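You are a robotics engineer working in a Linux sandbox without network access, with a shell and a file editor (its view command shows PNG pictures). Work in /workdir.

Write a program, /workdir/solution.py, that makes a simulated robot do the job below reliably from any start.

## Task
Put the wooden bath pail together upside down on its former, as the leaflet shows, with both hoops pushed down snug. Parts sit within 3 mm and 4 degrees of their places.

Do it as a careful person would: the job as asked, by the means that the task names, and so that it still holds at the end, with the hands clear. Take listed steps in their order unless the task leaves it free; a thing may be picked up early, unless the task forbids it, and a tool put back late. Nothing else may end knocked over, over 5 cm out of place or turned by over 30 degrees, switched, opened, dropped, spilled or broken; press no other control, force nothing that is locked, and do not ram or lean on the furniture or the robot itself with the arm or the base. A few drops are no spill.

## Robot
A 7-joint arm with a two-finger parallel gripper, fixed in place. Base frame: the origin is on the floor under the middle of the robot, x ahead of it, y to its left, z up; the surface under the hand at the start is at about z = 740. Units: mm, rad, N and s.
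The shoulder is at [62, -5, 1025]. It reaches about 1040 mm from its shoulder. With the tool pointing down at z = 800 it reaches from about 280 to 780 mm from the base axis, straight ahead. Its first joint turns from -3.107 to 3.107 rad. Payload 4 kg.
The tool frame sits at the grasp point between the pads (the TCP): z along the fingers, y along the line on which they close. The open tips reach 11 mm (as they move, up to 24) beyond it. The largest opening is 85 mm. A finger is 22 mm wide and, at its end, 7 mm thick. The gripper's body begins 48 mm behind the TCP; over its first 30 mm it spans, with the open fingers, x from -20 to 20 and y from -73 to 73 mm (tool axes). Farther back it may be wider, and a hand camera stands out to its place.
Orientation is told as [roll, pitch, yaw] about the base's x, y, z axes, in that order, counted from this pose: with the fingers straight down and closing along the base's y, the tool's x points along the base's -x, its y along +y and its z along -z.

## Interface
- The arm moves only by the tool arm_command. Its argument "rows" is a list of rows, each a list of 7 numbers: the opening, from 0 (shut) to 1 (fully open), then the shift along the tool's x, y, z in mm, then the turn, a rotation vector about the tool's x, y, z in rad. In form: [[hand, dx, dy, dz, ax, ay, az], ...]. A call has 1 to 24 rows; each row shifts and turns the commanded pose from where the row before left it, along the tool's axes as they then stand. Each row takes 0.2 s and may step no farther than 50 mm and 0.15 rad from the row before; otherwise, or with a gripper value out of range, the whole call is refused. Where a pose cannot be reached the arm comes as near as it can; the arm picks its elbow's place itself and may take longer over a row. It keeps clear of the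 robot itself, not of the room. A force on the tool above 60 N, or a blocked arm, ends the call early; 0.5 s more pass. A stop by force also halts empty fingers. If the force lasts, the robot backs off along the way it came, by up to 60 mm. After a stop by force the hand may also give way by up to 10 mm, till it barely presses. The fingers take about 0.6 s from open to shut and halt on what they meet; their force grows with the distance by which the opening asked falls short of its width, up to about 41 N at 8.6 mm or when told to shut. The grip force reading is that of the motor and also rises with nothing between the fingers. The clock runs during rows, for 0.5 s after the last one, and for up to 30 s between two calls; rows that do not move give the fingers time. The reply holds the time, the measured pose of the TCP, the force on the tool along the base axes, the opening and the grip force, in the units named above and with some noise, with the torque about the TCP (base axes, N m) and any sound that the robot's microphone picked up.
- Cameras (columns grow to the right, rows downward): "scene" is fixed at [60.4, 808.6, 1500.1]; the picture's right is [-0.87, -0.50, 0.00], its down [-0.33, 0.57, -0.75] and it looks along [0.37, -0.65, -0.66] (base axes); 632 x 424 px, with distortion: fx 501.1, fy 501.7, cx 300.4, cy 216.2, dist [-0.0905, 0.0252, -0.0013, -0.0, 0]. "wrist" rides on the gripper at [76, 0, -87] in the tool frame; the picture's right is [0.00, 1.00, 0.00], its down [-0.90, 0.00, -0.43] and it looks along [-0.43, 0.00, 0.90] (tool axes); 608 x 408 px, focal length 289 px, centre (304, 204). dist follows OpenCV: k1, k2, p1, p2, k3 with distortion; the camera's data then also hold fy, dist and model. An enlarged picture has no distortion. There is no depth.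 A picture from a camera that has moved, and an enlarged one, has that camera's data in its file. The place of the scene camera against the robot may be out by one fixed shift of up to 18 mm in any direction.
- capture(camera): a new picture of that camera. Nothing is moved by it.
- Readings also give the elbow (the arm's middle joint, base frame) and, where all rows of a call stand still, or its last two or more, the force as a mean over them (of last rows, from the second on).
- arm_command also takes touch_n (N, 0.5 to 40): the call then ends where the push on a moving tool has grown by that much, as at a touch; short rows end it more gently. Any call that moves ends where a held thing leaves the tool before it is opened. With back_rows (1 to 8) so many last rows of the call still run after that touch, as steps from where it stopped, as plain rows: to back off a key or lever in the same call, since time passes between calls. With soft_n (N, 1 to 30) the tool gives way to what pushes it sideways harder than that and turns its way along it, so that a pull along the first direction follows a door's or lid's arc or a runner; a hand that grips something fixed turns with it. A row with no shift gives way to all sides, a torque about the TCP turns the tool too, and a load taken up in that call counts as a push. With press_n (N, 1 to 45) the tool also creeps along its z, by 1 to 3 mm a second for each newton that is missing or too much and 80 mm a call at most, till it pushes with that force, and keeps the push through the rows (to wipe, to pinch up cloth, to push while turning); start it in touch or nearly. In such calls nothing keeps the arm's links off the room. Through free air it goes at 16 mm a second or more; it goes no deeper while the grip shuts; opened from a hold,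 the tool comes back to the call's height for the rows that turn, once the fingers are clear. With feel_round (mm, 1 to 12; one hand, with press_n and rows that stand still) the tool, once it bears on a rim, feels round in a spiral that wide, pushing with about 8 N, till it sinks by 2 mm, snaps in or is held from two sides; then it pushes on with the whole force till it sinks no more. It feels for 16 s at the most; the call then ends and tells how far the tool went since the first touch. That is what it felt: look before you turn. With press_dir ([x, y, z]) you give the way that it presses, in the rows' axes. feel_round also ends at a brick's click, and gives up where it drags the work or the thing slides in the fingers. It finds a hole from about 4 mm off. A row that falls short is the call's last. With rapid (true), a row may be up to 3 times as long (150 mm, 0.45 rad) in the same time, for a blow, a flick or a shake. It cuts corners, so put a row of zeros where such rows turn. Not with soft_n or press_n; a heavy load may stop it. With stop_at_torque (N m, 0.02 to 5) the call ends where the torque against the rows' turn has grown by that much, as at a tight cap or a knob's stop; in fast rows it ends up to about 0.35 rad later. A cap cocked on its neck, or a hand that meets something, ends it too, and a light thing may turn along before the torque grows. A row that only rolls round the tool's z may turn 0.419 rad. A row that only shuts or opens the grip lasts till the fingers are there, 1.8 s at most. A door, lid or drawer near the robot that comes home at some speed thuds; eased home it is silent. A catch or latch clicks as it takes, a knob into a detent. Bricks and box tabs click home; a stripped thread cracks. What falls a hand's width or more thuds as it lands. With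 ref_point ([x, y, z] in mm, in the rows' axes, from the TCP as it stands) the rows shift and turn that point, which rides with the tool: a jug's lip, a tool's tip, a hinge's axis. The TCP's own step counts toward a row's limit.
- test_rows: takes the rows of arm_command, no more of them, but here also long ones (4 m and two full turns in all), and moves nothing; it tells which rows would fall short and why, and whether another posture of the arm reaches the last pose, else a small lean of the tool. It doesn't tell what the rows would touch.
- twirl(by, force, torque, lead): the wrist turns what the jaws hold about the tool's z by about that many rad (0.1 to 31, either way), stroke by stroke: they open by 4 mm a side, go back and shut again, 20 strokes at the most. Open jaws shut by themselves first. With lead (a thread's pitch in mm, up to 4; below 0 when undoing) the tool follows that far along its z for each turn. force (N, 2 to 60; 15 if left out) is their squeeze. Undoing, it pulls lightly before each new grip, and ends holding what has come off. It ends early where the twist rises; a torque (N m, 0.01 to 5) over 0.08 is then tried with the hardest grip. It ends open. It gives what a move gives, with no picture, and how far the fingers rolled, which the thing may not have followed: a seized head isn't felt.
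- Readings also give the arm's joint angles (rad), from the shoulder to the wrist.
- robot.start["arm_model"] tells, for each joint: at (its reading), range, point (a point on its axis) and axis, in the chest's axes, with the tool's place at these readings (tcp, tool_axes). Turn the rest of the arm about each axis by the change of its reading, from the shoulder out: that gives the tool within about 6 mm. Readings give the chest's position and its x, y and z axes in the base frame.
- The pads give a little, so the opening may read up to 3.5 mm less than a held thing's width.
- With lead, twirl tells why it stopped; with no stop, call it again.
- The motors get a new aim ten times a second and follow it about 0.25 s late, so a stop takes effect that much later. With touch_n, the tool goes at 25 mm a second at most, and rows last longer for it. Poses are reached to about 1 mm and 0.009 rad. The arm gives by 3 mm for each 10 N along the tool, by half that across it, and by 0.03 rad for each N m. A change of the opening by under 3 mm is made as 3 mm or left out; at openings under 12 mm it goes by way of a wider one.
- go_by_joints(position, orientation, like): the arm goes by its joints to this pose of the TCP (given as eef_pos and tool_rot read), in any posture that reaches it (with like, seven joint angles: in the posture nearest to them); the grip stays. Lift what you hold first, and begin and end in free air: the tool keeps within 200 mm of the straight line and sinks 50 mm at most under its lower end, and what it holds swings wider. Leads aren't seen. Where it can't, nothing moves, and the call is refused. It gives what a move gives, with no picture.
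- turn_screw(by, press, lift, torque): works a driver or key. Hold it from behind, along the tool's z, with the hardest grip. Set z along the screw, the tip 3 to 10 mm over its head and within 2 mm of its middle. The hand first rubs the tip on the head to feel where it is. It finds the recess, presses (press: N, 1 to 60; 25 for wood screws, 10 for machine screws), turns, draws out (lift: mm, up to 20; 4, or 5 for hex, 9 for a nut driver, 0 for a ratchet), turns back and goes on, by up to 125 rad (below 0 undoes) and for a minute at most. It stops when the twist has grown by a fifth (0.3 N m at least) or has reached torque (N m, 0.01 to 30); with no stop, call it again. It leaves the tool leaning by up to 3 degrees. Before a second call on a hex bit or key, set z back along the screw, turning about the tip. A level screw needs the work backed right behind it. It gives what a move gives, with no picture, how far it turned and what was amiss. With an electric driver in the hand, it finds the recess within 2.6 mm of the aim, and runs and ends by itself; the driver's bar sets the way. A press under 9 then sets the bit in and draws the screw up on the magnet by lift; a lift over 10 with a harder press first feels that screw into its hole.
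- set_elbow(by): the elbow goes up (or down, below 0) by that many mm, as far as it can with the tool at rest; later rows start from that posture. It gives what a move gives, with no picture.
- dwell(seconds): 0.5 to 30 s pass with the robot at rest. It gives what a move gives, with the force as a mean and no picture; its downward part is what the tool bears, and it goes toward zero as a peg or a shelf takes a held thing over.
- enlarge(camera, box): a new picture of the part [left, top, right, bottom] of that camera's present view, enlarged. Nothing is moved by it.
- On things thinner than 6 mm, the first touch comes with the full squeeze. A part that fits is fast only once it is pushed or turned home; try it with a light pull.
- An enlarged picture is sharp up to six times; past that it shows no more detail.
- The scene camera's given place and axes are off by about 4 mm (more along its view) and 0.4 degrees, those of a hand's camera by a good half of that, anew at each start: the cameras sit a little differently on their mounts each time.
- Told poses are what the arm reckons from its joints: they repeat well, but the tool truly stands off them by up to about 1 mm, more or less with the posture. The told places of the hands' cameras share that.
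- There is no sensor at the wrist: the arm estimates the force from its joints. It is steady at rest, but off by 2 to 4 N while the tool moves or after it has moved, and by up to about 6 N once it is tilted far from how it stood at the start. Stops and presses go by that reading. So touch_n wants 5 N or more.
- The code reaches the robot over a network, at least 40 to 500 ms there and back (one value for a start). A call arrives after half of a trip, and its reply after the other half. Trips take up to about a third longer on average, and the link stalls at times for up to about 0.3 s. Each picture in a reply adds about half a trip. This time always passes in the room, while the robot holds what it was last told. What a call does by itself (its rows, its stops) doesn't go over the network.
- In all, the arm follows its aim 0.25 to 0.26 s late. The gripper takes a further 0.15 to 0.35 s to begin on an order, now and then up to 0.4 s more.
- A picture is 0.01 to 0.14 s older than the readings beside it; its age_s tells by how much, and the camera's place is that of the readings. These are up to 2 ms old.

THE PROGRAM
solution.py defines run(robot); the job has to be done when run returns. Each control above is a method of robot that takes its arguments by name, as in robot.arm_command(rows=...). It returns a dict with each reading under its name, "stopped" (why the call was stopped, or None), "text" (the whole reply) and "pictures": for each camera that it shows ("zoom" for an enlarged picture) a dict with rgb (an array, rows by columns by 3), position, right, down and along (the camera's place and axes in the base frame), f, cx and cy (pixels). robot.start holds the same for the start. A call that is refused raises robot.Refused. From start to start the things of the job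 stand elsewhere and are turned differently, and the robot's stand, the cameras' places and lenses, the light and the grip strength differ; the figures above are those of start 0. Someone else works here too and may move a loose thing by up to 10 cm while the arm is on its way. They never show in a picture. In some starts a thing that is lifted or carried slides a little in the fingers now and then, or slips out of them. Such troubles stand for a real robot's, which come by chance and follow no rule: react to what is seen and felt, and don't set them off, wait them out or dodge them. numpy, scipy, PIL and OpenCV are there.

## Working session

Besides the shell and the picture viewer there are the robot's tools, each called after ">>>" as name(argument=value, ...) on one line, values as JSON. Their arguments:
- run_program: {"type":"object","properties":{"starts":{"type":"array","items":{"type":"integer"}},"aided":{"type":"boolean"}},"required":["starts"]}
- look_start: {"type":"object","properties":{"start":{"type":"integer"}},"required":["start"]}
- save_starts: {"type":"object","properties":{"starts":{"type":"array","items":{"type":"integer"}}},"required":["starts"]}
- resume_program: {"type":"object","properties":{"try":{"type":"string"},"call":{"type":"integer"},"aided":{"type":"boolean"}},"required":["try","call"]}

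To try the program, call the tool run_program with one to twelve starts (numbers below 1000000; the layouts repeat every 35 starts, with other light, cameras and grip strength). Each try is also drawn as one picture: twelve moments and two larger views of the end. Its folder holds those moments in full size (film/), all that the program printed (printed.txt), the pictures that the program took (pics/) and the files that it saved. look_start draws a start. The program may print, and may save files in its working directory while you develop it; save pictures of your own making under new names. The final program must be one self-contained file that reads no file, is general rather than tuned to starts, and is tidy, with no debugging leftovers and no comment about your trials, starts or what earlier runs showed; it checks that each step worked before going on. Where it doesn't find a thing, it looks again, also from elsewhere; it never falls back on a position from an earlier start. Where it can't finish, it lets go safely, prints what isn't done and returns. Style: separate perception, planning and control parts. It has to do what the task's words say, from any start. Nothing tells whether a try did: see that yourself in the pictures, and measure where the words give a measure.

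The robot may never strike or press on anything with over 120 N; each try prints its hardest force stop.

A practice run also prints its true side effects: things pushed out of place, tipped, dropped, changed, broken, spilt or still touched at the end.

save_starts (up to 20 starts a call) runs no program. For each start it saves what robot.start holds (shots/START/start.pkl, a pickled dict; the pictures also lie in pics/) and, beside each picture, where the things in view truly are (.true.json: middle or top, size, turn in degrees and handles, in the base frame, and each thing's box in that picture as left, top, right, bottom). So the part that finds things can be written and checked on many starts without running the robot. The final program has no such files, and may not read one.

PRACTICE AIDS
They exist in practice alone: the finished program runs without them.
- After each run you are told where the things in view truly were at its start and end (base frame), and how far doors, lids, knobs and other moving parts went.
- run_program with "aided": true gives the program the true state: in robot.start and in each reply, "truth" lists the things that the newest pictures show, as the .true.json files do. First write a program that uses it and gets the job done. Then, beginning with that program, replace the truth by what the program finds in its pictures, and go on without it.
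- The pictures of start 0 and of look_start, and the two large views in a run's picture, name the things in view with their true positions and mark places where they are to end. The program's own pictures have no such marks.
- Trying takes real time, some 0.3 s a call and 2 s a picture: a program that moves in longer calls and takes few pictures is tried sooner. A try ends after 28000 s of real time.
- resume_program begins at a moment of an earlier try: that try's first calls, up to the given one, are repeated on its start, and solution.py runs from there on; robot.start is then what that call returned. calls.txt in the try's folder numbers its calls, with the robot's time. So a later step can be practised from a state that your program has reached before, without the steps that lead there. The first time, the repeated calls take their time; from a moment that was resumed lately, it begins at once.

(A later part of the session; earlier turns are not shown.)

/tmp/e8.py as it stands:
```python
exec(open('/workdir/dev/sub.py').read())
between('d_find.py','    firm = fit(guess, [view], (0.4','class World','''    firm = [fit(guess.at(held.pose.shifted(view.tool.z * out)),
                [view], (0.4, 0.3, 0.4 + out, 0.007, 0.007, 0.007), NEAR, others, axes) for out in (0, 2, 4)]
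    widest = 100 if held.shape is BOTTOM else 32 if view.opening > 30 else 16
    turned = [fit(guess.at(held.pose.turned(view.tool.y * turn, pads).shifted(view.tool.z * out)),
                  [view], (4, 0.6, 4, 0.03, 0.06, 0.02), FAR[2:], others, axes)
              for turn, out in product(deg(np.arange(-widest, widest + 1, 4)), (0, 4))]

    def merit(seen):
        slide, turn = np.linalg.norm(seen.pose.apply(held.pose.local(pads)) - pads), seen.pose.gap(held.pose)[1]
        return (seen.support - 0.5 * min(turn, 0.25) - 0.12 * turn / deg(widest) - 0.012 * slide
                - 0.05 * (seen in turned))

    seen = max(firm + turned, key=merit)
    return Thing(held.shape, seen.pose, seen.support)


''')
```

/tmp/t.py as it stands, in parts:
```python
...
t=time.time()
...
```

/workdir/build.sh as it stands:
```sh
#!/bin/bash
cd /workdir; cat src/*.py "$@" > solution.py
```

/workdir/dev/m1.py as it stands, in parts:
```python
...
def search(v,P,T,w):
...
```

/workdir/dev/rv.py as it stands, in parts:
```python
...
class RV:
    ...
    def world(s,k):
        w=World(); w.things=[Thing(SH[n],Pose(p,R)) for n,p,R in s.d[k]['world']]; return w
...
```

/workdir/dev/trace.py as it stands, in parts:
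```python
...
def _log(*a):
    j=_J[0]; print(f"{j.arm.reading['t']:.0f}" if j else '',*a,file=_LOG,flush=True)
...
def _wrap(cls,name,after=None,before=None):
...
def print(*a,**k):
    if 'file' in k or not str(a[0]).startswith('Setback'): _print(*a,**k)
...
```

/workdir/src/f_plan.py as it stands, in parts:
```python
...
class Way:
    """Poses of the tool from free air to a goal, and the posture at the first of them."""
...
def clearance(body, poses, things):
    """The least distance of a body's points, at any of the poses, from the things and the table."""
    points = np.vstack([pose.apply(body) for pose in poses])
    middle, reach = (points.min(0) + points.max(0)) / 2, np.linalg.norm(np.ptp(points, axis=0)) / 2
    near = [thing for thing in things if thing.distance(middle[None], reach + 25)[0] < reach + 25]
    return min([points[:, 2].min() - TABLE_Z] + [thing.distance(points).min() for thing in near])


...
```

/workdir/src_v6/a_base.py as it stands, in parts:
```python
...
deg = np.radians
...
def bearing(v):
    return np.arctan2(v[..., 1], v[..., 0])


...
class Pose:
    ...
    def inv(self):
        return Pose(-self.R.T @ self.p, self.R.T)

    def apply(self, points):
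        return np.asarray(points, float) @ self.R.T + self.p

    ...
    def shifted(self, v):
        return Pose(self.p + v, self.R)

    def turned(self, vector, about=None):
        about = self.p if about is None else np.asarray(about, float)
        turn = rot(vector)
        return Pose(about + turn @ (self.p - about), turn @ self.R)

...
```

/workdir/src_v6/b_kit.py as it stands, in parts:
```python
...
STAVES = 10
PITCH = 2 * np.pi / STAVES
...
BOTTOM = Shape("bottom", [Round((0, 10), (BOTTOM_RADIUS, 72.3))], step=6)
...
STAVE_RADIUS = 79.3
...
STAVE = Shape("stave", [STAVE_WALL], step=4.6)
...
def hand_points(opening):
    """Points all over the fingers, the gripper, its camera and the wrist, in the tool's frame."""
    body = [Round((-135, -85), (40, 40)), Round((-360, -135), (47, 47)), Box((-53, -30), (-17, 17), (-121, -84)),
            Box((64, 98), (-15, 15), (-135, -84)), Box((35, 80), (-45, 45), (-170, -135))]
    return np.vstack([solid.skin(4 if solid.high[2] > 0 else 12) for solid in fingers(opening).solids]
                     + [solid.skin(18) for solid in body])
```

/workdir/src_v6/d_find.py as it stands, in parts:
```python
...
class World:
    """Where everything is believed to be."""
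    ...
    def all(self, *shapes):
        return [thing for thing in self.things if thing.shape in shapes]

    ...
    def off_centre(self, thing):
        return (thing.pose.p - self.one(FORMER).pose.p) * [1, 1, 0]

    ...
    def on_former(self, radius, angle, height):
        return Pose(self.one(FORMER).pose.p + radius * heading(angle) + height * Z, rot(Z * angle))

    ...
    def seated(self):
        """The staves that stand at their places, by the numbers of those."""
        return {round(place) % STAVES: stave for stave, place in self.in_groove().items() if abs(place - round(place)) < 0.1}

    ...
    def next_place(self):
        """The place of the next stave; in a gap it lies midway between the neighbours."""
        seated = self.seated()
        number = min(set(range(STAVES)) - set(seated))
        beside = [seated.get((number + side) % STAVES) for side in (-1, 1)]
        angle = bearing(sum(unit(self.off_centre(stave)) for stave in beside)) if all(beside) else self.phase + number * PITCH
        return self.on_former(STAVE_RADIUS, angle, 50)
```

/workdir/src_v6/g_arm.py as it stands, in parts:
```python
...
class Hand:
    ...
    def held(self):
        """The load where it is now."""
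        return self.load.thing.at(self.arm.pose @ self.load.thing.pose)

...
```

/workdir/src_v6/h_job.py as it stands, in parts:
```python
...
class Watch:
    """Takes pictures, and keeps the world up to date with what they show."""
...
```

View /workdir/runs/029_start214/film.png

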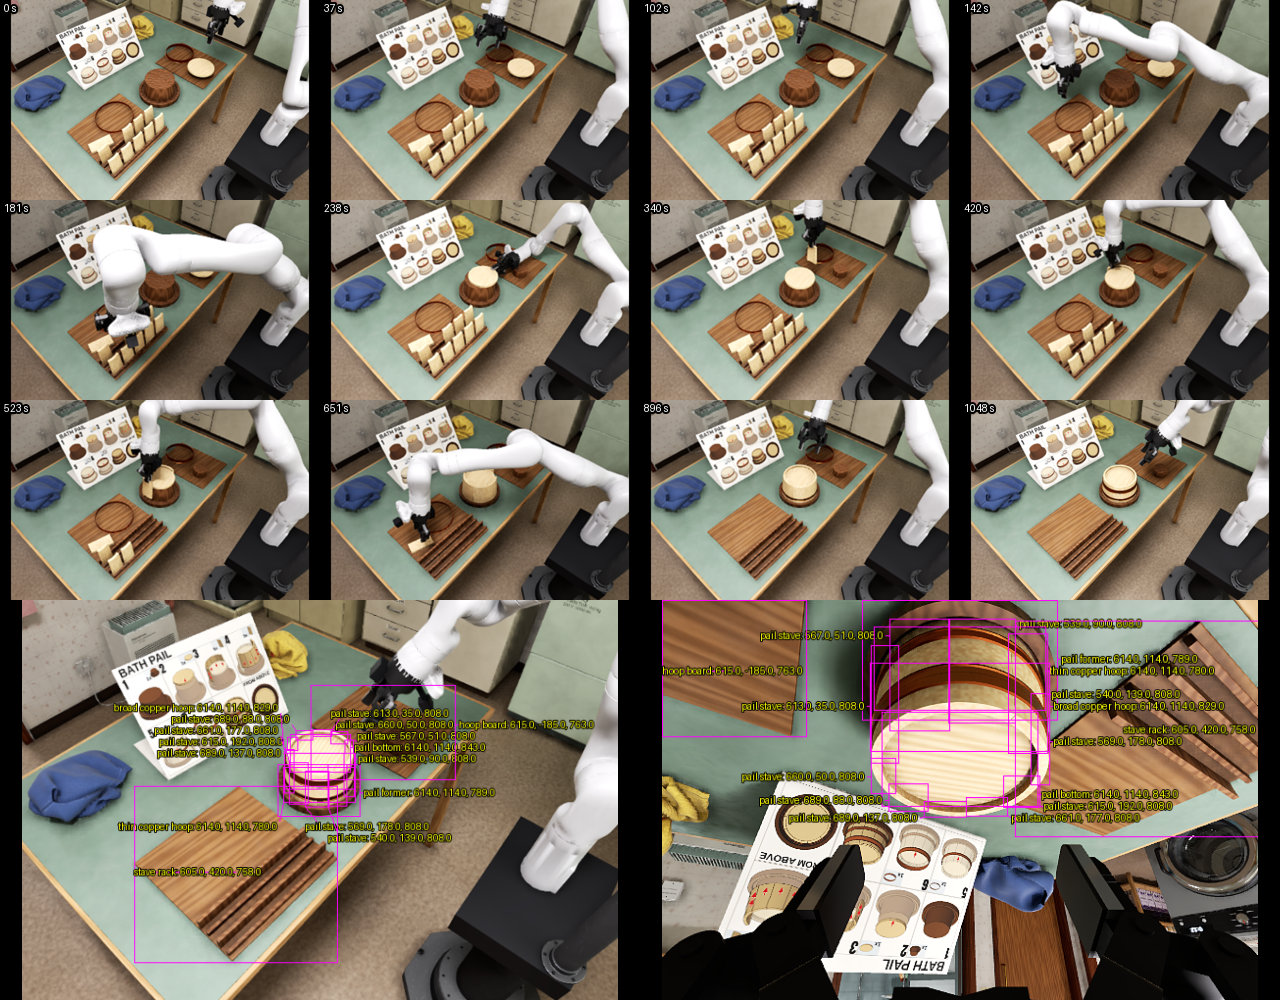

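```bash
cd /workdir && for d in runs/029_* runs/026_*; do python3 - $d <<'E'
import sys,re
d=sys.argv[1]; out=[]
for l in open(d+'/trace.txt'):
    m=re.search(r'put (thin|broad) hoop\[(.*?)\] t(\S+) s(\S+) \|e\[(.*?)\] t(\S+)',l)
    if m and float(m[4])>0:
        p=[float(x) for x in m[2].split()]; e=[float(x) for x in m[5].split()]
        if p[2]>765: out.append(f"{m[1][0]}{p[2]+(6 if m[1]=='thin' else 10)-e[2]:.0f}({e[2]:+.1f},t{m[6]})")
print(d[5:],' '.join(out))
E
done; ls old dev | tr '\n' ' '; ls runs | cut -d_ -f1 | uniq -c | tr '\n' ' '
```

```text
029_start161 t782(-1.3,t1) t782(-1.5,t1) b830(-0.8,t0) t782(-1.0,t1) b830(-0.5,t0)
029_start213 t781(-1.0,t1) t781(-0.7,t1) b831(-0.7,t0) t782(-1.5,t0) b831(-1.0,t0)
029_start214 t780(-1.3,t0) t780(-1.5,t0) b829(-0.0,t1) t780(-1.3,t0) b829(-0.5,t0)
029_start215 t783(-1.8,t1) t783(-2.0,t0) b833(-1.5,t2) t783(-1.3,t0) b833(-1.3,t1)
029_start219 t783(-1.2,t1) t783(-1.0,t0) b833(-1.0,t1) t783(-1.2,t0) b832(-1.0,t0)
029_start220 t783(-1.5,t2) t783(-2.0,t1) b831(-0.3,t0) t784(-2.0,t1) b831(-0.5,t0)
029_start230 t783(-1.2,t1) t783(-1.0,t1) b832(-1.0,t1) t783(-0.7,t1) b832(-1.5,t0)
029_start231 t781(-0.7,t0) t781(-0.5,t0) b833(-0.5,t2) t782(-1.5,t0) b830(-0.2,t0)
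029_start235 t784(-2.0,t1) t784(-2.0,t1) b832(-0.5,t0) t784(-2.0,t1) b832(-1.3,t0)
029_start236 t784(-1.8,t1) t784(-1.5,t1) b833(-0.0,t1) t784(-1.3,t0) b833(-0.8,t0)
029_start239 t784(-1.8,t0) t784(-2.0,t0) b833(-1.0,t1) t784(-1.8,t0) b832(-0.8,t0)
029_start243 t782(-1.8,t1) t782(-1.3,t1) b830(-0.7,t0) t782(-1.0,t1) b830(-0.7,t0)
026_start111 t785(-1.5,t3) t785(-0.8,t2) t784(-1.3,t0) b834(-1.0,t2) t784(-1.8,t0) b832(-1.3,t0)
026_start113 t782(-1.5,t2) t781(-1.2,t1) b829(-0.2,t1) t781(-1.0,t1) b829(-0.5,t0)
026_start143 t782(-2.5,t2) t782(-1.5,t2) b832(-2.0,t0) t783(-3.0,t1) b831(-2.3,t0)
026_start145 t783(-1.2,t1) t783(-1.0,t0) b835(-1.2,t2) t784(-2.0,t0) b832(-0.7,t0)
026_start149 t783(-2.0,t0) t783(-2.2,t0) b833(-1.5,t1) t783(-2.0,t0) b832(-1.2,t0)
026_start150 t782(-1.7,t0) t782(-2.0,t0) b831(-0.7,t0) t782(-0.7,t0) b831(-0.7,t0)
026_start160 t784(-2.3,t1) t784(-2.0,t1) b832(-1.5,t1) t784(-2.0,t1) b831(-0.8,t0)
026_start161 
026_start165 t783(-2.3,t0) t783(-1.8,t0) b832(-1.8,t0) t783(-1.8,t0) b832(-1.8,t0)
026_start169 t784(-2.2,t0) t784(-2.7,t0) b832(-1.7,t0) t784(-3.0,t0) b832(-2.2,t0)
026_start17 t783(-1.7,t0) t783(-2.0,t0) b832(-1.0,t0) t783(-2.0,t0) b832(-1.7,t0)
026_start30 t783(-1.2,t0) t783(-1.7,t0) b831(-0.2,t0) t783(-0.7,t0) b831(-0.7,t0)
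dev: b1.py b2.py boards.pkl c1.py c2.py c3.py c4.py cases.pkl colours.pkl d1.py drops.py ds.py e1.py e2.py e3.py e4.py e5.py e6.py e7.py e8.py geo0.py h0.py h1.py h2.py h3.py hand.pkl hoopviews14.pkl hues.pkl ih.py l1.py l2.py lf.py lf2.py lf3.py lib0.py m0.npy m1.py m2.py m3.py mk.py p1.py p2.py p3.py pics.py q1.py q2.py q3.py q4.py r1.py r7.py r7b.py res0.py resume.py rl.py rv.py s1.py s2.py sets show.py slips.py sm.py st.py sub.py sup.py t1.py t10.py t11.py t12.py t13.py t14.py t15.py t2.py t3.py t4.py t5.py t6.py t7.py t8.py t9.py t_kin.py top.py tr.sh trace.py v1.py w10.pkl w15.pkl w18.pkl w19.pkl w20.pkl w21.pkl w25.pkl w26.pkl w27.pkl w29.pkl w3.pkl w33.pkl w5.pkl w9.pkl x0.py  old: a_base.py b_const.py d_kin.py f_arm.py       1 002       1 004       1 005       1 006       1 007       1 008       1 009       1 010       1 011       1 012       1 013       4 014      10 015       2 016       4 017      12 018       1 019       1 020      10 021      10 022      10 023      10 024      12 025      12 026       8 027       6 028      12 029 
```

```bash
cd /workdir && sed -n '/== lay_hoop/,$p' runs/029_start214/trace.txt | cut -c1-170 | grep -v "set_elbow" | head -60
```

```text
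876 == lay_hoop call 438 pic 139 cpu70
878   inhand thin hoop[615.1 115.6 901.5] t0.5 s0.72 |e[-0.9  0.7 -0.5] t1 y-52 d [0.7 0.2 2. ] [-0.3 -0.4 -0. ]
878   former d[-0.1 -0. ] s0.53
884   ease None [ 0.3  0.8 -0. ] F [1.2 0.7 1.5]
884   put thin hoop[613.1 114.2 777.5] t0.0 s0.00 |e[  -2.9   -0.8 -124.5] t1 y-52
887 == push_hoop call 446 pic 141 cpu70
887 == gauge call 446 pic 141 cpu70
901   former d[0.1 0.2] s0.56
901   put thin hoop[613.2 114.4 772.7] t0.0 s0.70 |e[-0.8  0.4 -1.3] t0 y-52
909   ease None [0.6 0.2 0.2] F [0.7 1.3 0.9]
911   ease None [-0.4 -0.4  1.5] F [0.7 1.2 3.7]
920   ease None [ 0.2 -0.1  0.1] F [ 0.4 -0.1  1.1]
921   ease None [ 0.7 -0.2  1.3] F [0.  0.3 4. ]
929   ease None [-0.9  0.2 -0.1] F [0.9 0.6 2.5]
931   ease None [-0.2 -0.   2.6] F [0.7 0.2 6.9]
933 == gauge call 467 pic 144 cpu71
946   former d[-0.2 -0.4] s0.56
946   put thin hoop[613.2 114.2 772.5] t0.5 s0.77 |e[-0.9  0.2 -1.5] t0 y-52
946 == take_round call 473 pic 147 cpu72
946 == locate call 473 pic 147 cpu72
960   put broad hoop[ 717.7 -206.4  746.4] t0.2 s0.60 |e[-0.3  1.6  0.4] t0 y126
965   confirm broad hoop[ 718.1 -206.8  746.4] t0.1 s0.60 |e[0.1 1.2 0.4] t0 y126 d [ 0.4 -0.4  0. ]
965   take open22 w3.5 cost0.2 z [  -8.    3. -100.] at [-80.2  21.5  26.9]
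969   ease None [-0.3 -0.4 -0.2] F [ 0.7 -1.2  1.3]
974   holding 2.9 2.9
974 == lay_hoop call 485 pic 151 cpu73
978   inhand broad hoop[612.2 113.9 901.3] t0.2 s0.72 |e[-0.9  0.9 -0.7] t1 y-154 d [-0.2  0.1  1.7] [0.1 0.1 0. ]
978   former d[-0.1  0.3] s0.32
983   ease None [-0.5 -0.5 -0.2] F [ 1.3 -0.3  0.4]
983   put broad hoop[612.4 114.2 821.5] t0.0 s0.00 |e[ -0.6   1.2 -80.5] t1 y-154
986 == push_hoop call 493 pic 153 cpu73
986 == gauge call 493 pic 153 cpu73
1001   former d[ 0.8 -0. ] s0.52
1001   put broad hoop[613.2 114.3 819. ] t1.0 s0.85 |e[-0.8  0.4 -0. ] t1 y-154
1009   ease None [0.  0.  0.4] F [ 1.  -0.7  0.7]
1010   ease None [ 0.7 -0.1  2.5] F [ 0.3 -0.9  3.7]
1018   ease None [-0.4  0.1  0.5] F [ 1.2 -1.1  0.4]
1019   ease None [ 0.4 -0.4  1. ] F [ 1.3 -1.3  2.3]
1028   ease None [-0.  -0.1  0.3] F [ 0.2 -1.7  1.2]
1030   ease None [-0.  -0.2  1.1] F [ 0.1 -1.7  2.3]
1031 == gauge call 514 pic 156 cpu74
1045   former d[-0.  0.] s0.57
1045   put thin hoop[613.1 114.4 772.7] t0.0 s0.73 |e[-0.9  0.4 -1.3] t0 y-52
1045   put broad hoop[613.1 114.4 818.5] t0.5 s0.84 |e[-0.9  0.5 -0.5] t0 y-154
```

```bash
cd /workdir && for r in runs/00[4-9]* runs/01[0-3]* runs/019* runs/020*; do echo "== $r $(wc -c < $r/printed.txt)"; done; for f in dev/e[4-8].py; do echo "#### $f $(wc -l <$f)"; done; tail -n 25 runs/010*/printed.txt | cut -c1-200; tail -n 25 runs/011*/printed.txt | cut -c1-200;
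```

```text
== runs/004_start0 435
== runs/005_start0 932
== runs/006_start0 4949
== runs/007_start0 2710
== runs/008_start0 4094
== runs/009_start0 2797
== runs/010_start0 2502
== runs/011_start0 5106
== runs/012_start0 2330
== runs/013_start0 7230
== runs/019_start14 951
== runs/020_start14 528
#### dev/e4.py 25
#### dev/e5.py 44
#### dev/e6.py 48
#### dev/e7.py 45
#### dev/e8.py 49
    pail bottom [464.0, 40.0, 883.0] -61.0 0
put 32.9 err [-0.2 -0.   0.3] [ 0.002 -0.001 -0.004] w 9.9 40.6 F [-2.6  0.2  0.2] None 
    pail bottom [464.0, 40.0, 843.0] -61.0 0
open 35.6 err [-0.2 -0.   0.2] [ 0.002 -0.001 -0.004] w 22.1 0.0 F [-2.5  0.2  0.5] None 
back 37.4 err [-0.1 -0.2  0.3] [ 0.002 -0.001 -0.004] w 22.1 0.0 F [-1.3  1.1  0.1] None 
    pail former [470.0, 60.0, 789.0] -96.0 0
    pail bottom [464.0, 40.0, 843.0] -61.0 0
down 44.8 err [-0.4  0.  -0.1] [ 0.004 -0.001  0.   ] w 40.0 0.0 F [ 0.  -0.6  0.6] None 
push 47.5 err [-0.2 -0.1  0.4] [ 0.003 -0.003  0.   ] w 40.0 0.4 F [-1.1 -0.8 -0.5] None 
    pail former [470.0, 60.0, 789.0] -96.0 0
    pail bottom [470.0, 60.0, 843.0] -61.0 0
    pail former [470.0, 60.0, 789.0] -96.0 0
    pail bottom [470.0, 60.0, 843.0] -61.0 0
t: 50.9
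eef_pos: [440.2, -23.1, 983.2]
tool_rot: [-0.004, -0.004, 1.222]
contact_force: [0.1, -1.1, -0.5]
wrist_torque: [0.31, -0.05, 0.1]
grip_width: 40.0
grasp_force: 0.1
joint angles: [-0.058, 0.237, 0.012, 1.799, -0.007, 1.101, -1.847]
elbow: [158.0, -11.0, 1434.2]
joints allow a turn about the tool's z of: [1.222, -6.109]
chest position: [0.1, 0.1, 1024.8]
chest axes: [[1.0, 0.0, 0.0], [0.0, 1.0, 0.0], [0.0, 0.0, 1.0]]
    pail stave [490.0, 470.0, 752.0] 112.0 95
    pail stave [406.0, 14.0, 808.0] -144.0 0
    pail stave [390.0, 61.0, 808.0] 179.0 0
35 1 True [-20.48032294   0.          19.82401275]
at 329.1 err [-0.6 -0.   0.2] [-0.003 -0.001  0.001] w 66.9 0.0 F [-0.1  0.  -0.2] None 
grip 331.8 err [ 0.3 -0.5  1.9] [ 0.001 -0.005  0.001] w 50.6 40.4 F [-0.8 -0.8  2.6] None 
goto refused
stand 341.7 err [ 0.1 -0.4 -0. ] [-0.002 -0.001 -0.003] w 50.6 40.1 F [-2.  -1.1  2.4] None 
{'name': 'pail stave', 'centre': [582.0, 314.0, 758.0], 'size': [21.0, 55.0, 100.0], 'yaw': 58.0, 'tilt': 78, 'foot_top_z': [737.0, 779.0]}
at9 358.5 err [-0.4  0.3  0.2] [ 0.001  0.002 -0.003] w 30.1 0.0 F [-0.6 -0.7 -0.2] None 
grip 360.6 err [-0.3  0.1  0.1] [ 0.001  0.002 -0.003] w 0.0 32.8 F [-0.7 -0.6 -0.1] None 
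in 371.0 err [-0.8  0.5 -0.2] [ 0.001  0.001 -0.002] w 0.0 32.8 F [0.1 0.1 1.2] None 
seat 372.0 err [-0.6 -0.2 -0. ] [ 0.002  0.    -0.002] w 0.0 33.0 F [ 0.  -0.8  1.1] None 
    pail former [470.0, 60.0, 789.0] -96.0 0
    pail bottom [470.0, 60.0, 843.0] -61.0 0
    pail stave [407.0, 107.0, 808.0] 144.0 0
    pail stave [447.0, 136.0, 808.0] 108.0 0
    pail stave [495.0, 136.0, 808.0] 71.0 1
    pail stave [534.0, 106.0, 808.0] 36.0 0
    pail stave [550.0, 60.0, 808.0] 0.0 0
    pail stave [495.0, -15.0, 808.0] -72.0 0
    pail stave [446.0, -15.0, 808.0] -108.0 0
    pail stave [582.0, 314.0, 758.0] 58.0 78
    pail stave [406.0, 14.0, 808.0] -144.0 0
    pail stave [390.0, 61.0, 808.0] 179.0 0
```

```bash
cd /workdir && tail -n 30 runs/012*/printed.txt | cut -c1-200; echo; tail -n 30 runs/013*/printed.txt | cut -c1-200; cat dev/e8.py | cut -c1-220; ls v | tr '\n' ' '
```

```text
    pail stave [392.0, 62.0, 808.0] 179.0 0
at 352.9 err [0.  0.4 0.7] [-0.004 -0.002  0.   ] w 57.9 0.0 F [-2.6 -0.6  0.6] None 
grip 360.7 err [-0.2  0.3  0.5] [-0.004 -0.002  0.   ] w 0.0 31.4 F [-2.5 -0.9  0.6] None 
in 371.1 err [-0.7  0.3 -0.9] [0.    0.004 0.001] w 0.0 30.7 F [0.8 0.1 1. ] None 
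seat 372.1 err [-0.3  0.4  0.1] [-0.001  0.002  0.001] w 0.0 31.2 F [ 0.5 -0.9  1.1] None 
    pail former [470.0, 60.0, 789.0] -96.0 0
    pail bottom [470.0, 60.0, 843.0] -61.0 0
    pail stave [407.0, 108.0, 808.0] 144.0 0
    pail stave [447.0, 136.0, 808.0] 107.0 0
    pail stave [495.0, 135.0, 808.0] 71.0 0
    pail stave [535.0, 108.0, 808.0] 36.0 0
    pail stave [549.0, 59.0, 808.0] -1.0 0
    pail stave [495.0, -15.0, 808.0] -72.0 0
    pail stave [445.0, -15.0, 808.0] -108.0 0
    pail stave [490.0, 470.0, 752.0] 112.0 95
    pail stave [406.0, 14.0, 808.0] -144.0 0
    pail stave [392.0, 62.0, 808.0] 179.0 0
at 388.8 err [ 0.2 -0.2 -0.1] [-0.001  0.001  0.002] w 19.8 0.0 F [ 0.7 -0.8  0. ] None 
grip 391.1 err [ 0.2 -0.2 -0.4] [-0.001  0.001  0.   ] w 3.5 36.5 F [ 0.7 -0.9 -0.1] None 
    thin copper hoop [470.0, 62.0, 922.0] -82.0 0
over 400.5 err [ 0.5  0.  -0.6] [-0.001  0.001  0.002] w 3.5 36.2 F [-0.2 -0.4  1.1] None 
    thin copper hoop [470.0, 62.0, 862.0] -82.0 0
open 403.4 err [ 0.3  0.  -0.4] [-0.001  0.001  0.002] w 14.1 0.1 F [-0.3 -0.3  1.5] None 
19.0]
joints allow a turn about the tool's z of: [3.316, -5.411]
chest position: [0.1, 0.1, 1024.8]
chest axes: [[1.0, 0.0, 0.0], [0.0, 1.0, 0.0], [0.0, 0.0, 1.0]]
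stops so far: 1, the hardest at 60 N
    pail former [470.0, 60.0, 789.0] -96.0 0
    thin copper hoop [470.0, 60.0, 783.0] -82.0 0

no ik [368.26743633  60.5        994.14071435]
push 180 8 dz -3.6 507.4 err [0. 0. 0.] [0. 0. 0.] w 0.0 31.1 F [-1.2 -0.6  1.3] stopped in row 6: the force on the tool changed by as much as was asked; the commanded pose now lies on the row's line,
    broad copper hoop [470.0, 60.0, 830.0] -158.0 1
push 60 8 dz -4.2 525.8 err [0. 0. 0.] [0. 0. 0.] w 0.0 31.1 F [-0.7  2.2  0.1] stopped in row 7: the force on the tool changed by as much as was asked; the commanded pose now lies on the row's line, 
    broad copper hoop [470.0, 60.0, 830.0] -158.0 1
push -60 8 dz -3.7 537.6 err [0. 0. 0.] [0. 0. 0.] w 0.0 31.4 F [-1.5  0.5  0.7] stopped in row 7: the force on the tool changed by as much as was asked; the commanded pose now lies on the row's line,
    broad copper hoop [470.0, 60.0, 830.0] -158.0 0
no ik [368.26743633  60.5        994.14071435]
push 180 25 dz -4.8 546.7 err [0. 0. 0.] [0. 0. 0.] w 0.0 30.7 F [-2.6 -0.8  3.9] stopped in row 7: the force on the tool changed by as much as was asked; the commanded pose now lies on the row's line
    broad copper hoop [470.0, 60.0, 829.0] -158.0 1
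push 60 25 dz -5.4 564.9 err [-0.2 -0.5  8.5] [-0.005 -0.003 -0.004] w 0.0 30.7 F [-3.1 -1.3 14.3] None 
    broad copper hoop [470.0, 60.0, 829.0] -158.0 0
push -60 25 dz -5.8 577.0 err [-0.4  0.4  8.1] [0.013 0.002 0.004] w 0.0 30.8 F [-3.5  0.6 15.2] None 
    broad copper hoop [471.0, 60.0, 828.0] -158.0 0
    pail former [470.0, 60.0, 789.0] -96.0 0
    pail bottom [471.0, 60.0, 843.0] -79.0 0
    pail stave [410.0, 110.0, 808.0] 140.0 0
    pail stave [451.0, 136.0, 808.0] 104.0 0
    pail stave [500.0, 133.0, 808.0] 68.0 0
    pail stave [537.0, 102.0, 808.0] 32.0 0
    pail stave [549.0, 55.0, 808.0] -3.0 0
    pail stave [493.0, -15.0, 808.0] -74.0 0
    pail stave [423.0, -72.0, 761.0] 75.0 106
    pail stave [526.0, 225.0, 752.0] 126.0 85
    pail stave [404.0, 18.0, 808.0] -148.0 0
    pail stave [392.0, 65.0, 808.0] 177.0 0
    thin copper hoop [471.0, 60.0, 782.0] -83.0 1
    broad copper hoop [471.0, 60.0, 828.0] -158.0 1
    hoop board [513.0, -240.0, 763.0] -91.0 0
no ik [780.56748142  -6.37730074 957.36793161]

_TILT={THIN_HOOP:%s,BROAD_HOOP:%s}; _TIP={THIN_HOOP:5,BROAD_HOOP:12}
def hoop_grips(hoop):
    wall, grips = hoop.shape.solids[0], []
    for angle, slant, side in product(deg(np.arange(0, 360, 15)), (5, 0, -5), (1, -1)):
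        out = heading(angle); k=_TIP[hoop.shape]
        tip = out * ((wall.outer[0] + wall.inner[0]) / 2-SLOPE*k) + Z * k
        down = (out * SLOPE - Z)
        hold = Pose.from_axes(tip - down * tip_reach(3), side * out, down)
        tool = hoop.pose @ hold.turned(np.cross(Z, out) * deg(5 - slant), tip + 3 * Z)
        way = Way([tool.shifted(-85 * tool.z), tool.shifted(-26 * tool.z), tool], (5 - slant) / 4 )
        grips.append(Grip(way, 22, 3.5, hold.inv(), 1.2))
    return grips
def hoop_ways(world, held):
    shape=_J[0].hand.load.shape
    tips = held.local([(x, y, tip_reach(14)) for x in (-11, 11) for y in (-14, 14)])
    near=unit(tips.mean(0)*[1,1,0]); ways=[]
    tilt=Pose().turned(np.cross(near,Z)*deg(_TILT[shape]),Z*shape.bounds[1][2]/2)
    for angle in deg(np.arange(0, 360, 10)):
        tool = world.on_former(0, angle, 100 + 1.3 - tilt.apply(tips)[:, 2].min()) @ tilt @ held.inv()
        ways.append(Way([tool.shifted(70 * Z), tool.shifted(10 * Z), tool]))
    return ways
def run(robot):
    j=_hot(robot,[('017_start12',53,381),('017_start14',53,428)]); w,h,arm=j.world,j.hand,j.arm
    try:
      for shape in HOOP_SEATS:
        j.take_round(shape)
        way = j.carry(lambda: need(first_free(j.kin, arm.joints, hoop_ways(w, h.load.pose), hand_points(14), w.obstacles(*w.all(STAVE)), 0.3), "lay"))
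        h.ease_to(way.goal); h.picture(h.held.pose.apply(shape.skin)); _truth('held')
        h.release(14, arm.aim.shifted(20 * Z))
        for it in range(2):
            h.look(w.on_former(0,0,50).p,100,260,2 if it==0 else 1,deg(50)); _truth('landed' if it==0 else 'pushed')
            t=[x for x in _TR[0] if x['name'].startswith(shape.name[:4])][0]
            if it==0:
                up=Z
                if t['tilt']>0: up=unit(Z-np.tan(deg(t['tilt']))*unit((way.goal.p-w.one(FORMER).pose.p)*[1,1,0]))
            hoop=Thing(shape,Pose.from_axes(np.r_[w.one(FORMER).pose.p[:2],t['centre'][2]-shape.bounds[1][2]/2],Y,up if it==0 else Z)); w.put(hoop)
            if it==1: break
            arm.opening=0; a0=bearing(way.goal.p-w.one(FORMER).pose.p)
            for angle in ([a0] if it==0 else [a0+np.pi,a0+np.pi/2,a0-np.pi/2]):
                top=hoop.pose.apply(shape.bounds[1][2]*Z+86*hoop.pose.R.T@heading(angle))[2]-758
                travel=top-({THIN_HOOP:34,BROAD_HOOP:86}[shape]-1.5)
                if it: travel=max(travel,1.5)
                pw=need(first_free(j.kin,arm.joints,push_ways(w,hoop,angle,travel),hand_points(0),[x for x in w.obstacles() if x.shape is BACKGROUND],-20),'push')
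                h.travel(pw); h.move((STEADY,pw.poses[1]),(SLOW,pw.poses[2])); arm.move((SLOW/2,pw.goal),(SLOW,pw.goal),(SLOW,pw.goal))
                print(' push',round(travel,1),'short',(arm.pose.p-pw.goal.p).round(1),arm.force)
                h.move((2*SLOW,pw.poses[1]),(STEADY,pw.poses[0]))
    except Exception: print(_tb.format_exc()[-700:])
    _pk.dump(_VIEWS,open('views.pkl','wb'))
a.png b.png m0.png m1.png w0.png 
```

```bash
cd /workdir && cat runs/019*/printed.txt runs/020*/printed.txt | cut -c1-200; cat dev/resume.py; cat dev/lf3.py | cut -c1-200 | head -40; cat start0/pics/000_scene*.json | head -50; ls start0 start0/pics
```

```text
held [('thin ', 850.0, 10, [827.0, 874.0])] r 79.39
landed [('thin ', 782.0, 1, [774.0, 789.0])] r 78.68
 push -2.5 short [ 0.4 -0.2 -0.5] [ 1.  -0.2 -0.1]
pushed [('thin ', 782.0, 1, [774.0, 789.0])] r 78.68
 push 1.5 short [0.4 0.4 0.8] [ 0.3  0.2 -0.2]
 push 1.5 short [ 0.1  0.3 -0.2] [ 2.8 -0.6  0.3]
 push 1.5 short [ 1.1 -0.6 -0. ] [ 0.4  1.6 -0.1]
pushed [('thin ', 781.0, 0, [775.0, 787.0])] r 78.68
held [('thin ', 781.0, 0, [775.0, 787.0]), ('broad', 856.0, 1, [843.0, 869.0])] r 78.68
landed [('thin ', 781.0, 0, [775.0, 787.0]), ('broad', 830.0, 0, [819.0, 840.0])] r 78.6
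 push -2.5 short [ 1.4  0.4 -1.5] [ 1.8  1.1 -0.7]
pushed [('thin ', 781.0, 0, [775.0, 787.0]), ('broad', 830.0, 0, [819.0, 840.0])] r 78.6
 push 1.5 short [0.9 0.1 0.8] [2.3 2.6 1.9]
 push 1.5 short [1.4 1.2 0.8] [-0.4  0.4  4.7]
 push 1.5 short [1.  0.5 0.4] [0.8 0.6 1.9]
pushed [('thin ', 781.0, 0, [775.0, 787.0]), ('broad', 829.0, 0, [819.0, 840.0])] r 78.68
held [('thin ', 843.0, 15, [811.0, 875.0])] r 79.29
landed [('thin ', 781.0, 1, [773.0, 789.0])] r 78.38
 push -3.5 short [ 0.8  0.4 -0. ] [ 1.   0.4 -0.1]
pushed [('thin ', 781.0, 1, [773.0, 789.0])] r 78.38
held [('thin ', 781.0, 1, [773.0, 789.0]), ('broad', 850.0, 5, [829.0, 871.0])] r 78.38
landed [('thin ', 781.0, 1, [773.0, 789.0]), ('broad', 829.0, 1, [818.0, 840.0])] r 78.38
 push -3.5 short [ 0.5 -0.1 -1.9] [ 1.9 -0.3  0.1]
pushed [('thin ', 781.0, 1, [773.0, 789.0]), ('broad', 830.0, 0, [819.0, 840.0])] r 78.38

# ---- hot start from an earlier try (dev only)
import glob as _gl
_SH={x.name:x for x in (FORMER,RACK,TRAY,THIN_HOOP,BROAD_HOOP,BOTTOM,STAVE,PEDESTAL)}
def _hot(robot,candidates):
    now=robot.start
    for name,pic,t in candidates:
        if abs(now['t']-t)<1.5: break
    st=_pk.load(open(f"/workdir/shots/{int(name.split('start')[1])%35}/start.pkl",'rb'))
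    r=_Robot(robot); r.start=st; j=Job(r); _J[0]=j; a=j.arm; a.reading=now; a.aim=a.pose; a.opening=float(min(a.width,85))
    e=_pk.load(open(f'/workdir/runs/{name}/views.pkl','rb'))[pic]
    j.hand.camera.told=Pose(*e['cam'][:2]); j.hand.camera.error=Pose(*e['cam'][2:])
    import json; j.hand.camera.focal=json.load(open(f'/workdir/runs/{name}/pics/000_wrist.json')).get('f',289.4)
    j.world.things=[Thing(_SH[n],Pose(p,R),0.7) for n,p,R in e['world']]; j.calibrated=True
    return j
def _truth(tag):
    T=_TR[0]; f=[x for x in T if 'former' in x['name']]
    print(tag,[(x['name'][:5],x['centre'][2],x['tilt'],x['foot_top_z']) for x in T if 'copper' in x['name'] and x['centre'][2]>765],
          'r',np.mean([np.hypot(*(np.array(x['centre'])-f[0]['centre'])[:2]) for x in T if 'pail stave' in x['name']]).round(2) if f else None)
import cv2,numpy as np
from scipy.ndimage import gaussian_filter,map_coordinates
from scipy.optimize import least_squares
im=cv2.imread('runs/004_start0/pics/005_zoom.png')[::-1,::-1].astype(float)
g=im.mean(2)
A=np.radians(np.arange(0,360,2.))
def pr(x,r,a):
    u,v=r*np.cos(a),r*np.sin(a); w=1+x[5]*u/1e3+x[6]*v/1e3
    return np.stack([(x[0]*u+x[1]*v)/w+x[3],(x[2]*v)/w+x[4]],-1)
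x=np.array([1.04,-0.05,1.045,339,179,0,0])
def prof(x,rs): 
    p=pr(x,rs[:,None],A[None]); return map_coordinates(g,[p[...,1],p[...,0]],order=3)
R=np.array([72.2,105.0])
for w in (4,2,1.5,1.2):
    d=np.arange(-w,w+.01,.05); obs=[]
    P=prof(x,R[0]+d); obs.append(pr(x,R[0]+d[P.argmin(0)],A))
    P=np.gradient(gaussian_filter(prof(x,R[1]+d),(6,0)),axis=0); obs.append(pr(x,R[1]+d[P.argmax(0)],A))
    def f(z):
        out=[]
        for r,o in zip((z[7],105),obs):
            p=pr(z,r,A); n=(p-z[3:5]); n/=np.linalg.norm(n,axis=1,keepdims=True); out.append(((p-o)*n).sum(1))
        return np.concatenate(out)
    s=least_squares(f,np.r_[x,R[0]],loss='cauchy',f_scale=0.3); x=s.x[:7]; R[0]=s.x[7]
print(s.x.round(3),np.median(abs(s.fun)))
rs=np.arange(68,108,0.25); P=np.median(prof(x,rs),1)
print(' '.join(f'{r}:{p:.0f}' for r,p in zip(rs,P)))
p=pr(x,np.arange(66,110,0.1)[:,None],np.radians(np.arange(0,360,0.3))[None]).astype(np.float32)
cv2.imwrite('v/a.png',cv2.remap(im.astype(np.uint8),p,None,cv2.INTER_CUBIC))
{"position": [60.4, 808.6, 1500.1], "right": [-0.8667, -0.4988, 0.0], "down": [-0.3291, 0.5718, -0.7515], "along": [0.3749, -0.6513, -0.6598], "f": 501.1, "cx": 300.4, "cy": 216.2, "fy": 501.7, "dist": [-0.0905, 0.0252, -0.0013, -0.0, 0], "model": "radial", "age_s": 0.043}start0:
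pics

start0/pics:
000_scene.json
000_scene.png
000_wrist.json
000_wrist.png
```

```bash
cd /workdir && cat > dev/hh.py <<'E'
import sys,re,glob,collections
R=collections.defaultdict(list)
for d in sorted(sum([glob.glob(f'/workdir/runs/{a}*') for a in sys.argv[1:]],[])):
    out={'t':[],'b':[]}
    try: L=open(d+'/trace.txt').readlines()
    except: continue
    for l in L:
        m=re.search(r'put (thin|broad) hoop\[(.*?)\] t(\S+) s(\S+) \|e\[(.*?)\] t(\S+)',l)
        if m and float(m[4])>0:
            p=[float(x) for x in m[2].split()]; e=[float(x) for x in m[5].split()]
            if p[2]>765 and float(m[6])<8: out[m[1][0]].append(round(p[2]+(6 if m[1]=='thin' else 10)-e[2]))
    if out['t'] and out['b']: R[int(d.split('start')[1])%35].append(f"{out['t'][0]-700}>{out['t'][-1]-700}/{out['b'][0]-800}>{out['b'][-1]-800}")
for k in sorted(R): print(k,'  '.join(R[k]))
E
python3 dev/hh.py 017 018 021 022 023 024 025 026 029
```

```text
0 81>81/30>30
1 83>84/32>32  84>84/32>32
2 80>80/32>31  79>80/29>29
3 81>81/31>31  82>83/32>31  81>82/31>31
4 80>80/29>29  80>80/29>29
5 84>84/33>32  84>84/33>32  83>84/35>32  83>83/33>33
6 83>84/33>32  85>84/34>32
7 83>84/32>31
8 81>82/32>31  82>81/29>29
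9 84>84/32>32  83>83/33>32  83>83/33>32
10 82>82/31>31  82>82/31>31  83>84/31>31
11 80>80/29>29
12 84>84/32>31  82>83/32>31
13 83>84/33>32
14 81>80/32>28  80>80/29>29  79>80/-41>29
15 81>81/29>29
16 80>80/31>31
17 83>84/33>32  83>83/32>32
18 82>83/31>31
19 83>83/31>31
20 83>83/33>32  84>84/32>31  83>83/32>32
21 82>82/31>31  82>82/30>30  81>82/33>30
22 81>81/31>30
23 84>84/33>32
24 81>81/29>29  81>82/31>31
25 83>83/32>32  84>84/32>32
26 84>84/33>33
28 82>82/33>32
29 84>84/32>32  84>84/32>32  84>84/33>32
30 84>84/32>32  83>83/31>31
31 82>82/31>31
33 82>82/30>30
34 79>80/29>29  81>81/33>31
```

```bash
cd /workdir && cat > dev/x1.py <<'E'

def seating_way(world, held, tuck):
    upright = world.next_place()
    place = upright.turned(upright.y * tuck / 100, upright.apply(50 * Z))
    poses = [place.shifted(out * place.x + up * Z) @ held.inv() for out, up in ((9, 128), (9, 30), (8, 9), (0.9, 8), (1.0, 0))]
    lift = max(1.2 - clearance(hand_points(15), poses[-1:], world.all(BOTTOM)), 0.8)
    return Way(poses[:-1] + [poses[-1].shifted((lift+0.5) * Z), poses[-1].shifted(lift * Z + 2.8 * (lift < 3.5) * place.x)], lift)
def _in_groove(self):
    places = {}
    for stave in self.all(STAVE):
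        angle = bearing(self.off_centre(stave))
        off = self.on_former(STAVE_RADIUS+1.2, angle, 50).inv() @ stave.pose
        if abs(off.p[0]) < 4 and abs(off.p[2]) < 1.8 and off.z[2] > np.cos(deg(3)) and off.x[0] > np.cos(deg(6)):
            places[stave] = (angle - self.phase) / PITCH
    return places
World.in_groove=_in_groove
def _truth(tag):
    T=_TR[0]; f=[x for x in T if 'former' in x['name']]; S=[x for x in T if 'pail stave' in x['name']]
    _log('  TRUTH',tag,[(x['name'][:5],x['centre'][2],x['tilt']) for x in T if 'copper' in x['name'] and x['centre'][2]>765],
          'r',np.array([np.hypot(*(np.array(x['centre'])-f[0]['centre'])[:2]) for x in S]).round(1) if f else None,[x['tilt'] for x in S])
_wrap(Watch,'gauge',after=lambda *a:_truth('gauge'))
_wrap(Job,'look_ring_over',after=lambda *a:_truth('ring'))
def _cf(self, views, _old=Watch.check_former):
    if len(self.world.seated())<STAVES: _old(self,views)
Watch.check_former=_cf
E
./build.sh dev/trace.py dev/x1.py; python3 -c "import solution"
```

```text
(no output)
```

>>> run_program(starts=[12,14,2,23], aided=true)

```text
start 12: the program ran to its end; ended at 698 s after 427 calls; force stops 0; side effects: none; picture: runs/030_start12/film.png
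truly, at the start (base frame, mm): pail former middle [598.0, 112.0, 789.0], turned -93.0 degrees; pail bottom middle [516.0, -129.0, 791.0], turned -87.0 degrees; pail stave middle [449.0, 531.0, 796.0], turned -178.0 degrees; pail stave middle [451.0, 468.0, 796.0], turned -178.0 degrees; pail stave middle [453.0, 405.0, 796.0], turned -178.0 degrees; pail stave middle [455.0, 342.0, 796.0], turned -178.0 degrees; pail stave middle [457.0, 280.0, 796.0], turned -178.0 degrees; pail stave middle [509.0, 533.0, 796.0], turned -178.0 degrees; pail stave middle [511.0, 470.0, 796.0], turned -178.0 degrees; pail stave middle [513.0, 407.0, 796.0], turned -178.0 degrees; pail stave middle [515.0, 344.0, 796.0], turned -178.0 degrees; pail stave middle [517.0, 281.0, 796.0], turned -178.0 degrees; thin copper hoop middle [704.0, 414.0, 752.0], turned 148.0 degrees; broad copper hoop middle [721.0, -227.0, 756.0], turned -150.0 degrees; hoop board middle [603.0, -169.0, 763.0], turned -87.0 degrees
truly, at the end (base frame, mm): pail former middle [598.0, 112.0, 789.0], turned -93.0 degrees; pail bottom middle [598.0, 112.0, 843.0], turned -75.0 degrees; pail stave middle [552.0, 49.0, 808.0], turned -126.0 degrees; pail stave middle [523.0, 137.0, 808.0], turned 162.0 degrees; pail stave middle [598.0, 191.0, 808.0], turned 90.0 degrees; pail stave middle [673.0, 137.0, 808.0], turned 18.0 degrees; pail stave middle [645.0, 49.0, 808.0], turned -54.0 degrees; pail stave middle [523.0, 89.0, 808.0], turned -162.0 degrees; pail stave middle [552.0, 176.0, 808.0], turned 126.0 degrees; pail stave middle [644.0, 176.0, 808.0], turned 54.0 degrees; pail stave middle [673.0, 88.0, 808.0], turned -18.0 degrees; pail stave middle [599.0, 34.0, 808.0], turned -90.0 degrees; thin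 copper hoop middle [598.0, 112.0, 783.0], turned 77.0 degrees; broad copper hoop middle [598.0, 112.0, 831.0], turned -69.0 degrees; stave rack middle [589.0, 410.0, 758.0], turned -88.0 degrees; bath pail leaflet middle [992.0, 145.0, 873.0], turned -96.0 degrees
The pail is together.
t 698 calls 427 pics 117 cpu 32

start 14: the program ran to its end; ended at 784 s after 429 calls; force stops 0; side effects: none; picture: runs/030_start14/film.png
truly, at the start (base frame, mm): pail former middle [517.0, 111.0, 789.0], turned -97.0 degrees; pail bottom middle [452.0, -141.0, 791.0], turned -97.0 degrees; pail stave middle [361.0, 536.0, 796.0], turned -172.0 degrees; pail stave middle [369.0, 473.0, 796.0], turned -172.0 degrees; pail stave middle [377.0, 411.0, 796.0], turned -172.0 degrees; pail stave middle [385.0, 348.0, 796.0], turned -172.0 degrees; pail stave middle [394.0, 286.0, 796.0], turned -172.0 degrees; pail stave middle [420.0, 544.0, 796.0], turned -172.0 degrees; pail stave middle [428.0, 481.0, 796.0], turned -172.0 degrees; pail stave middle [437.0, 419.0, 796.0], turned -172.0 degrees; pail stave middle [445.0, 356.0, 796.0], turned -172.0 degrees; pail stave middle [453.0, 294.0, 796.0], turned -172.0 degrees; thin copper hoop middle [601.0, 424.0, 752.0], turned -24.0 degrees; broad copper hoop middle [648.0, -251.0, 756.0], turned -30.0 degrees; hoop board middle [530.0, -196.0, 763.0], turned -97.0 degrees
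truly, at the end (base frame, mm): pail former middle [517.0, 111.0, 789.0], turned -97.0 degrees; pail bottom middle [517.0, 111.0, 843.0], turned -87.0 degrees; pail stave middle [470.0, 48.0, 808.0], turned -126.0 degrees; pail stave middle [442.0, 136.0, 808.0], turned 161.0 degrees; pail stave middle [517.0, 190.0, 808.0], turned 89.0 degrees; pail stave middle [591.0, 135.0, 808.0], turned 18.0 degrees; pail stave middle [562.0, 48.0, 808.0], turned -54.0 degrees; pail stave middle [442.0, 88.0, 808.0], turned -162.0 degrees; pail stave middle [471.0, 175.0, 808.0], turned 126.0 degrees; pail stave middle [563.0, 175.0, 808.0], turned 54.0 degrees; pail stave middle [591.0, 87.0, 808.0], turned -19.0 degrees; pail stave middle [516.0, 33.0, 808.0], turned -91.0 degrees; thin copper hoop middle [517.0, 111.0, 780.0], turned -43.0 degrees; broad copper hoop middle [517.0, 111.0, 831.0], turned 40.0 degrees; stave rack middle [512.0, 429.0, 758.0], turned -82.0 degrees; hoop board middle [530.0, -196.0, 763.0], turned -97.0 degrees
The pail is together.
t 784 calls 429 pics 116 cpu 32

start 2: the program ran to its end; ended at 769 s after 447 calls; force stops 0; side effects: none; picture: runs/030_start2/film.png
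truly, at the start (base frame, mm): pail former middle [469.0, 17.0, 789.0], turned -96.0 degrees; pail bottom middle [481.0, -232.0, 791.0], turned -87.0 degrees; pail stave middle [412.0, 444.0, 796.0], turned -176.0 degrees; pail stave middle [416.0, 381.0, 796.0], turned -176.0 degrees; pail stave middle [420.0, 318.0, 796.0], turned -176.0 degrees; pail stave middle [424.0, 255.0, 796.0], turned -176.0 degrees; pail stave middle [428.0, 193.0, 796.0], turned -176.0 degrees; pail stave middle [472.0, 448.0, 796.0], turned -176.0 degrees; pail stave middle [476.0, 385.0, 796.0], turned -176.0 degrees; pail stave middle [552.0, 416.0, 752.0], turned 31.0 degrees; pail stave middle [484.0, 259.0, 796.0], turned -176.0 degrees; pail stave middle [488.0, 196.0, 796.0], turned -176.0 degrees; thin copper hoop middle [624.0, 291.0, 752.0], turned -86.0 degrees; broad copper hoop middle [667.0, -328.0, 756.0], turned 142.0 degrees; stave rack middle [556.0, 327.0, 758.0], turned -86.0 degrees
truly, at the end (base frame, mm): pail former middle [469.0, 17.0, 789.0], turned -96.0 degrees; pail bottom middle [469.0, 17.0, 843.0], turned -67.0 degrees; pail stave middle [394.0, -7.0, 808.0], turned -162.0 degrees; pail stave middle [423.0, 81.0, 808.0], turned 126.0 degrees; pail stave middle [515.0, 80.0, 808.0], turned 54.0 degrees; pail stave middle [544.0, 41.0, 808.0], turned 18.0 degrees; pail stave middle [515.0, -47.0, 808.0], turned -54.0 degrees; pail stave middle [394.0, 41.0, 808.0], turned 162.0 degrees; pail stave middle [469.0, 95.0, 808.0], turned 90.0 degrees; pail stave middle [423.0, -47.0, 808.0], turned -126.0 degrees; pail stave middle [544.0, -8.0, 808.0], turned -18.0 degrees; pail stave middle [469.0, -62.0, 808.0], turned -90.0 degrees; thin copper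 hoop middle [469.0, 17.0, 780.0], turned -76.0 degrees; broad copper hoop middle [469.0, 17.0, 831.0], turned -126.0 degrees; stave rack middle [556.0, 327.0, 758.0], turned -86.0 degrees; hoop board middle [568.0, -273.0, 763.0], turned -87.0 degrees
The pail is together.
t 769 calls 447 pics 120 cpu 38

start 23: the program ran to its end; ended at 940 s after 473 calls; force stops 0; side effects: none; picture: runs/030_start23/film.png
truly, at the start (base frame, mm): pail former middle [555.0, 61.0, 789.0], turned -92.0 degrees; pail bottom middle [486.0, -236.0, 791.0], turned -92.0 degrees; pail stave middle [412.0, 492.0, 796.0], turned -175.0 degrees; pail stave middle [417.0, 429.0, 796.0], turned -175.0 degrees; pail stave middle [422.0, 366.0, 796.0], turned -175.0 degrees; pail stave middle [427.0, 303.0, 796.0], turned -175.0 degrees; pail stave middle [432.0, 241.0, 796.0], turned -175.0 degrees; pail stave middle [471.0, 497.0, 796.0], turned -175.0 degrees; pail stave middle [542.0, 492.0, 752.0], turned -96.0 degrees; pail stave middle [482.0, 371.0, 796.0], turned -175.0 degrees; pail stave middle [487.0, 308.0, 796.0], turned -175.0 degrees; pail stave middle [492.0, 246.0, 796.0], turned -175.0 degrees; thin copper hoop middle [663.0, 341.0, 752.0], turned 103.0 degrees; broad copper hoop middle [646.0, -256.0, 756.0], turned -91.0 degrees; stave rack middle [557.0, 377.0, 758.0], turned -85.0 degrees
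truly, at the end (base frame, mm): pail former middle [555.0, 61.0, 789.0], turned -92.0 degrees; pail bottom middle [555.0, 61.0, 843.0], turned -81.0 degrees; pail stave middle [480.0, 37.0, 808.0], turned -163.0 degrees; pail stave middle [509.0, 125.0, 808.0], turned 125.0 degrees; pail stave middle [556.0, 140.0, 808.0], turned 89.0 degrees; pail stave middle [630.0, 85.0, 808.0], turned 17.0 degrees; pail stave middle [601.0, -3.0, 808.0], turned -55.0 degrees; pail stave middle [480.0, 86.0, 808.0], turned 162.0 degrees; pail stave middle [508.0, -2.0, 808.0], turned -127.0 degrees; pail stave middle [602.0, 124.0, 808.0], turned 54.0 degrees; pail stave middle [630.0, 36.0, 808.0], turned -18.0 degrees; pail stave middle [554.0, -18.0, 808.0], turned -91.0 degrees; thin copper hoop middle [555.0, 61.0, 783.0], turned 53.0 degrees; broad copper hoop middle [555.0, 61.0, 832.0], turned -100.0 degrees; hoop board middle [570.0, -284.0, 763.0], turned -92.0 degrees; stave rack middle [557.0, 377.0, 758.0], turned -85.0 degrees
The pail is together.
t 940 calls 473 pics 133 cpu 54
```

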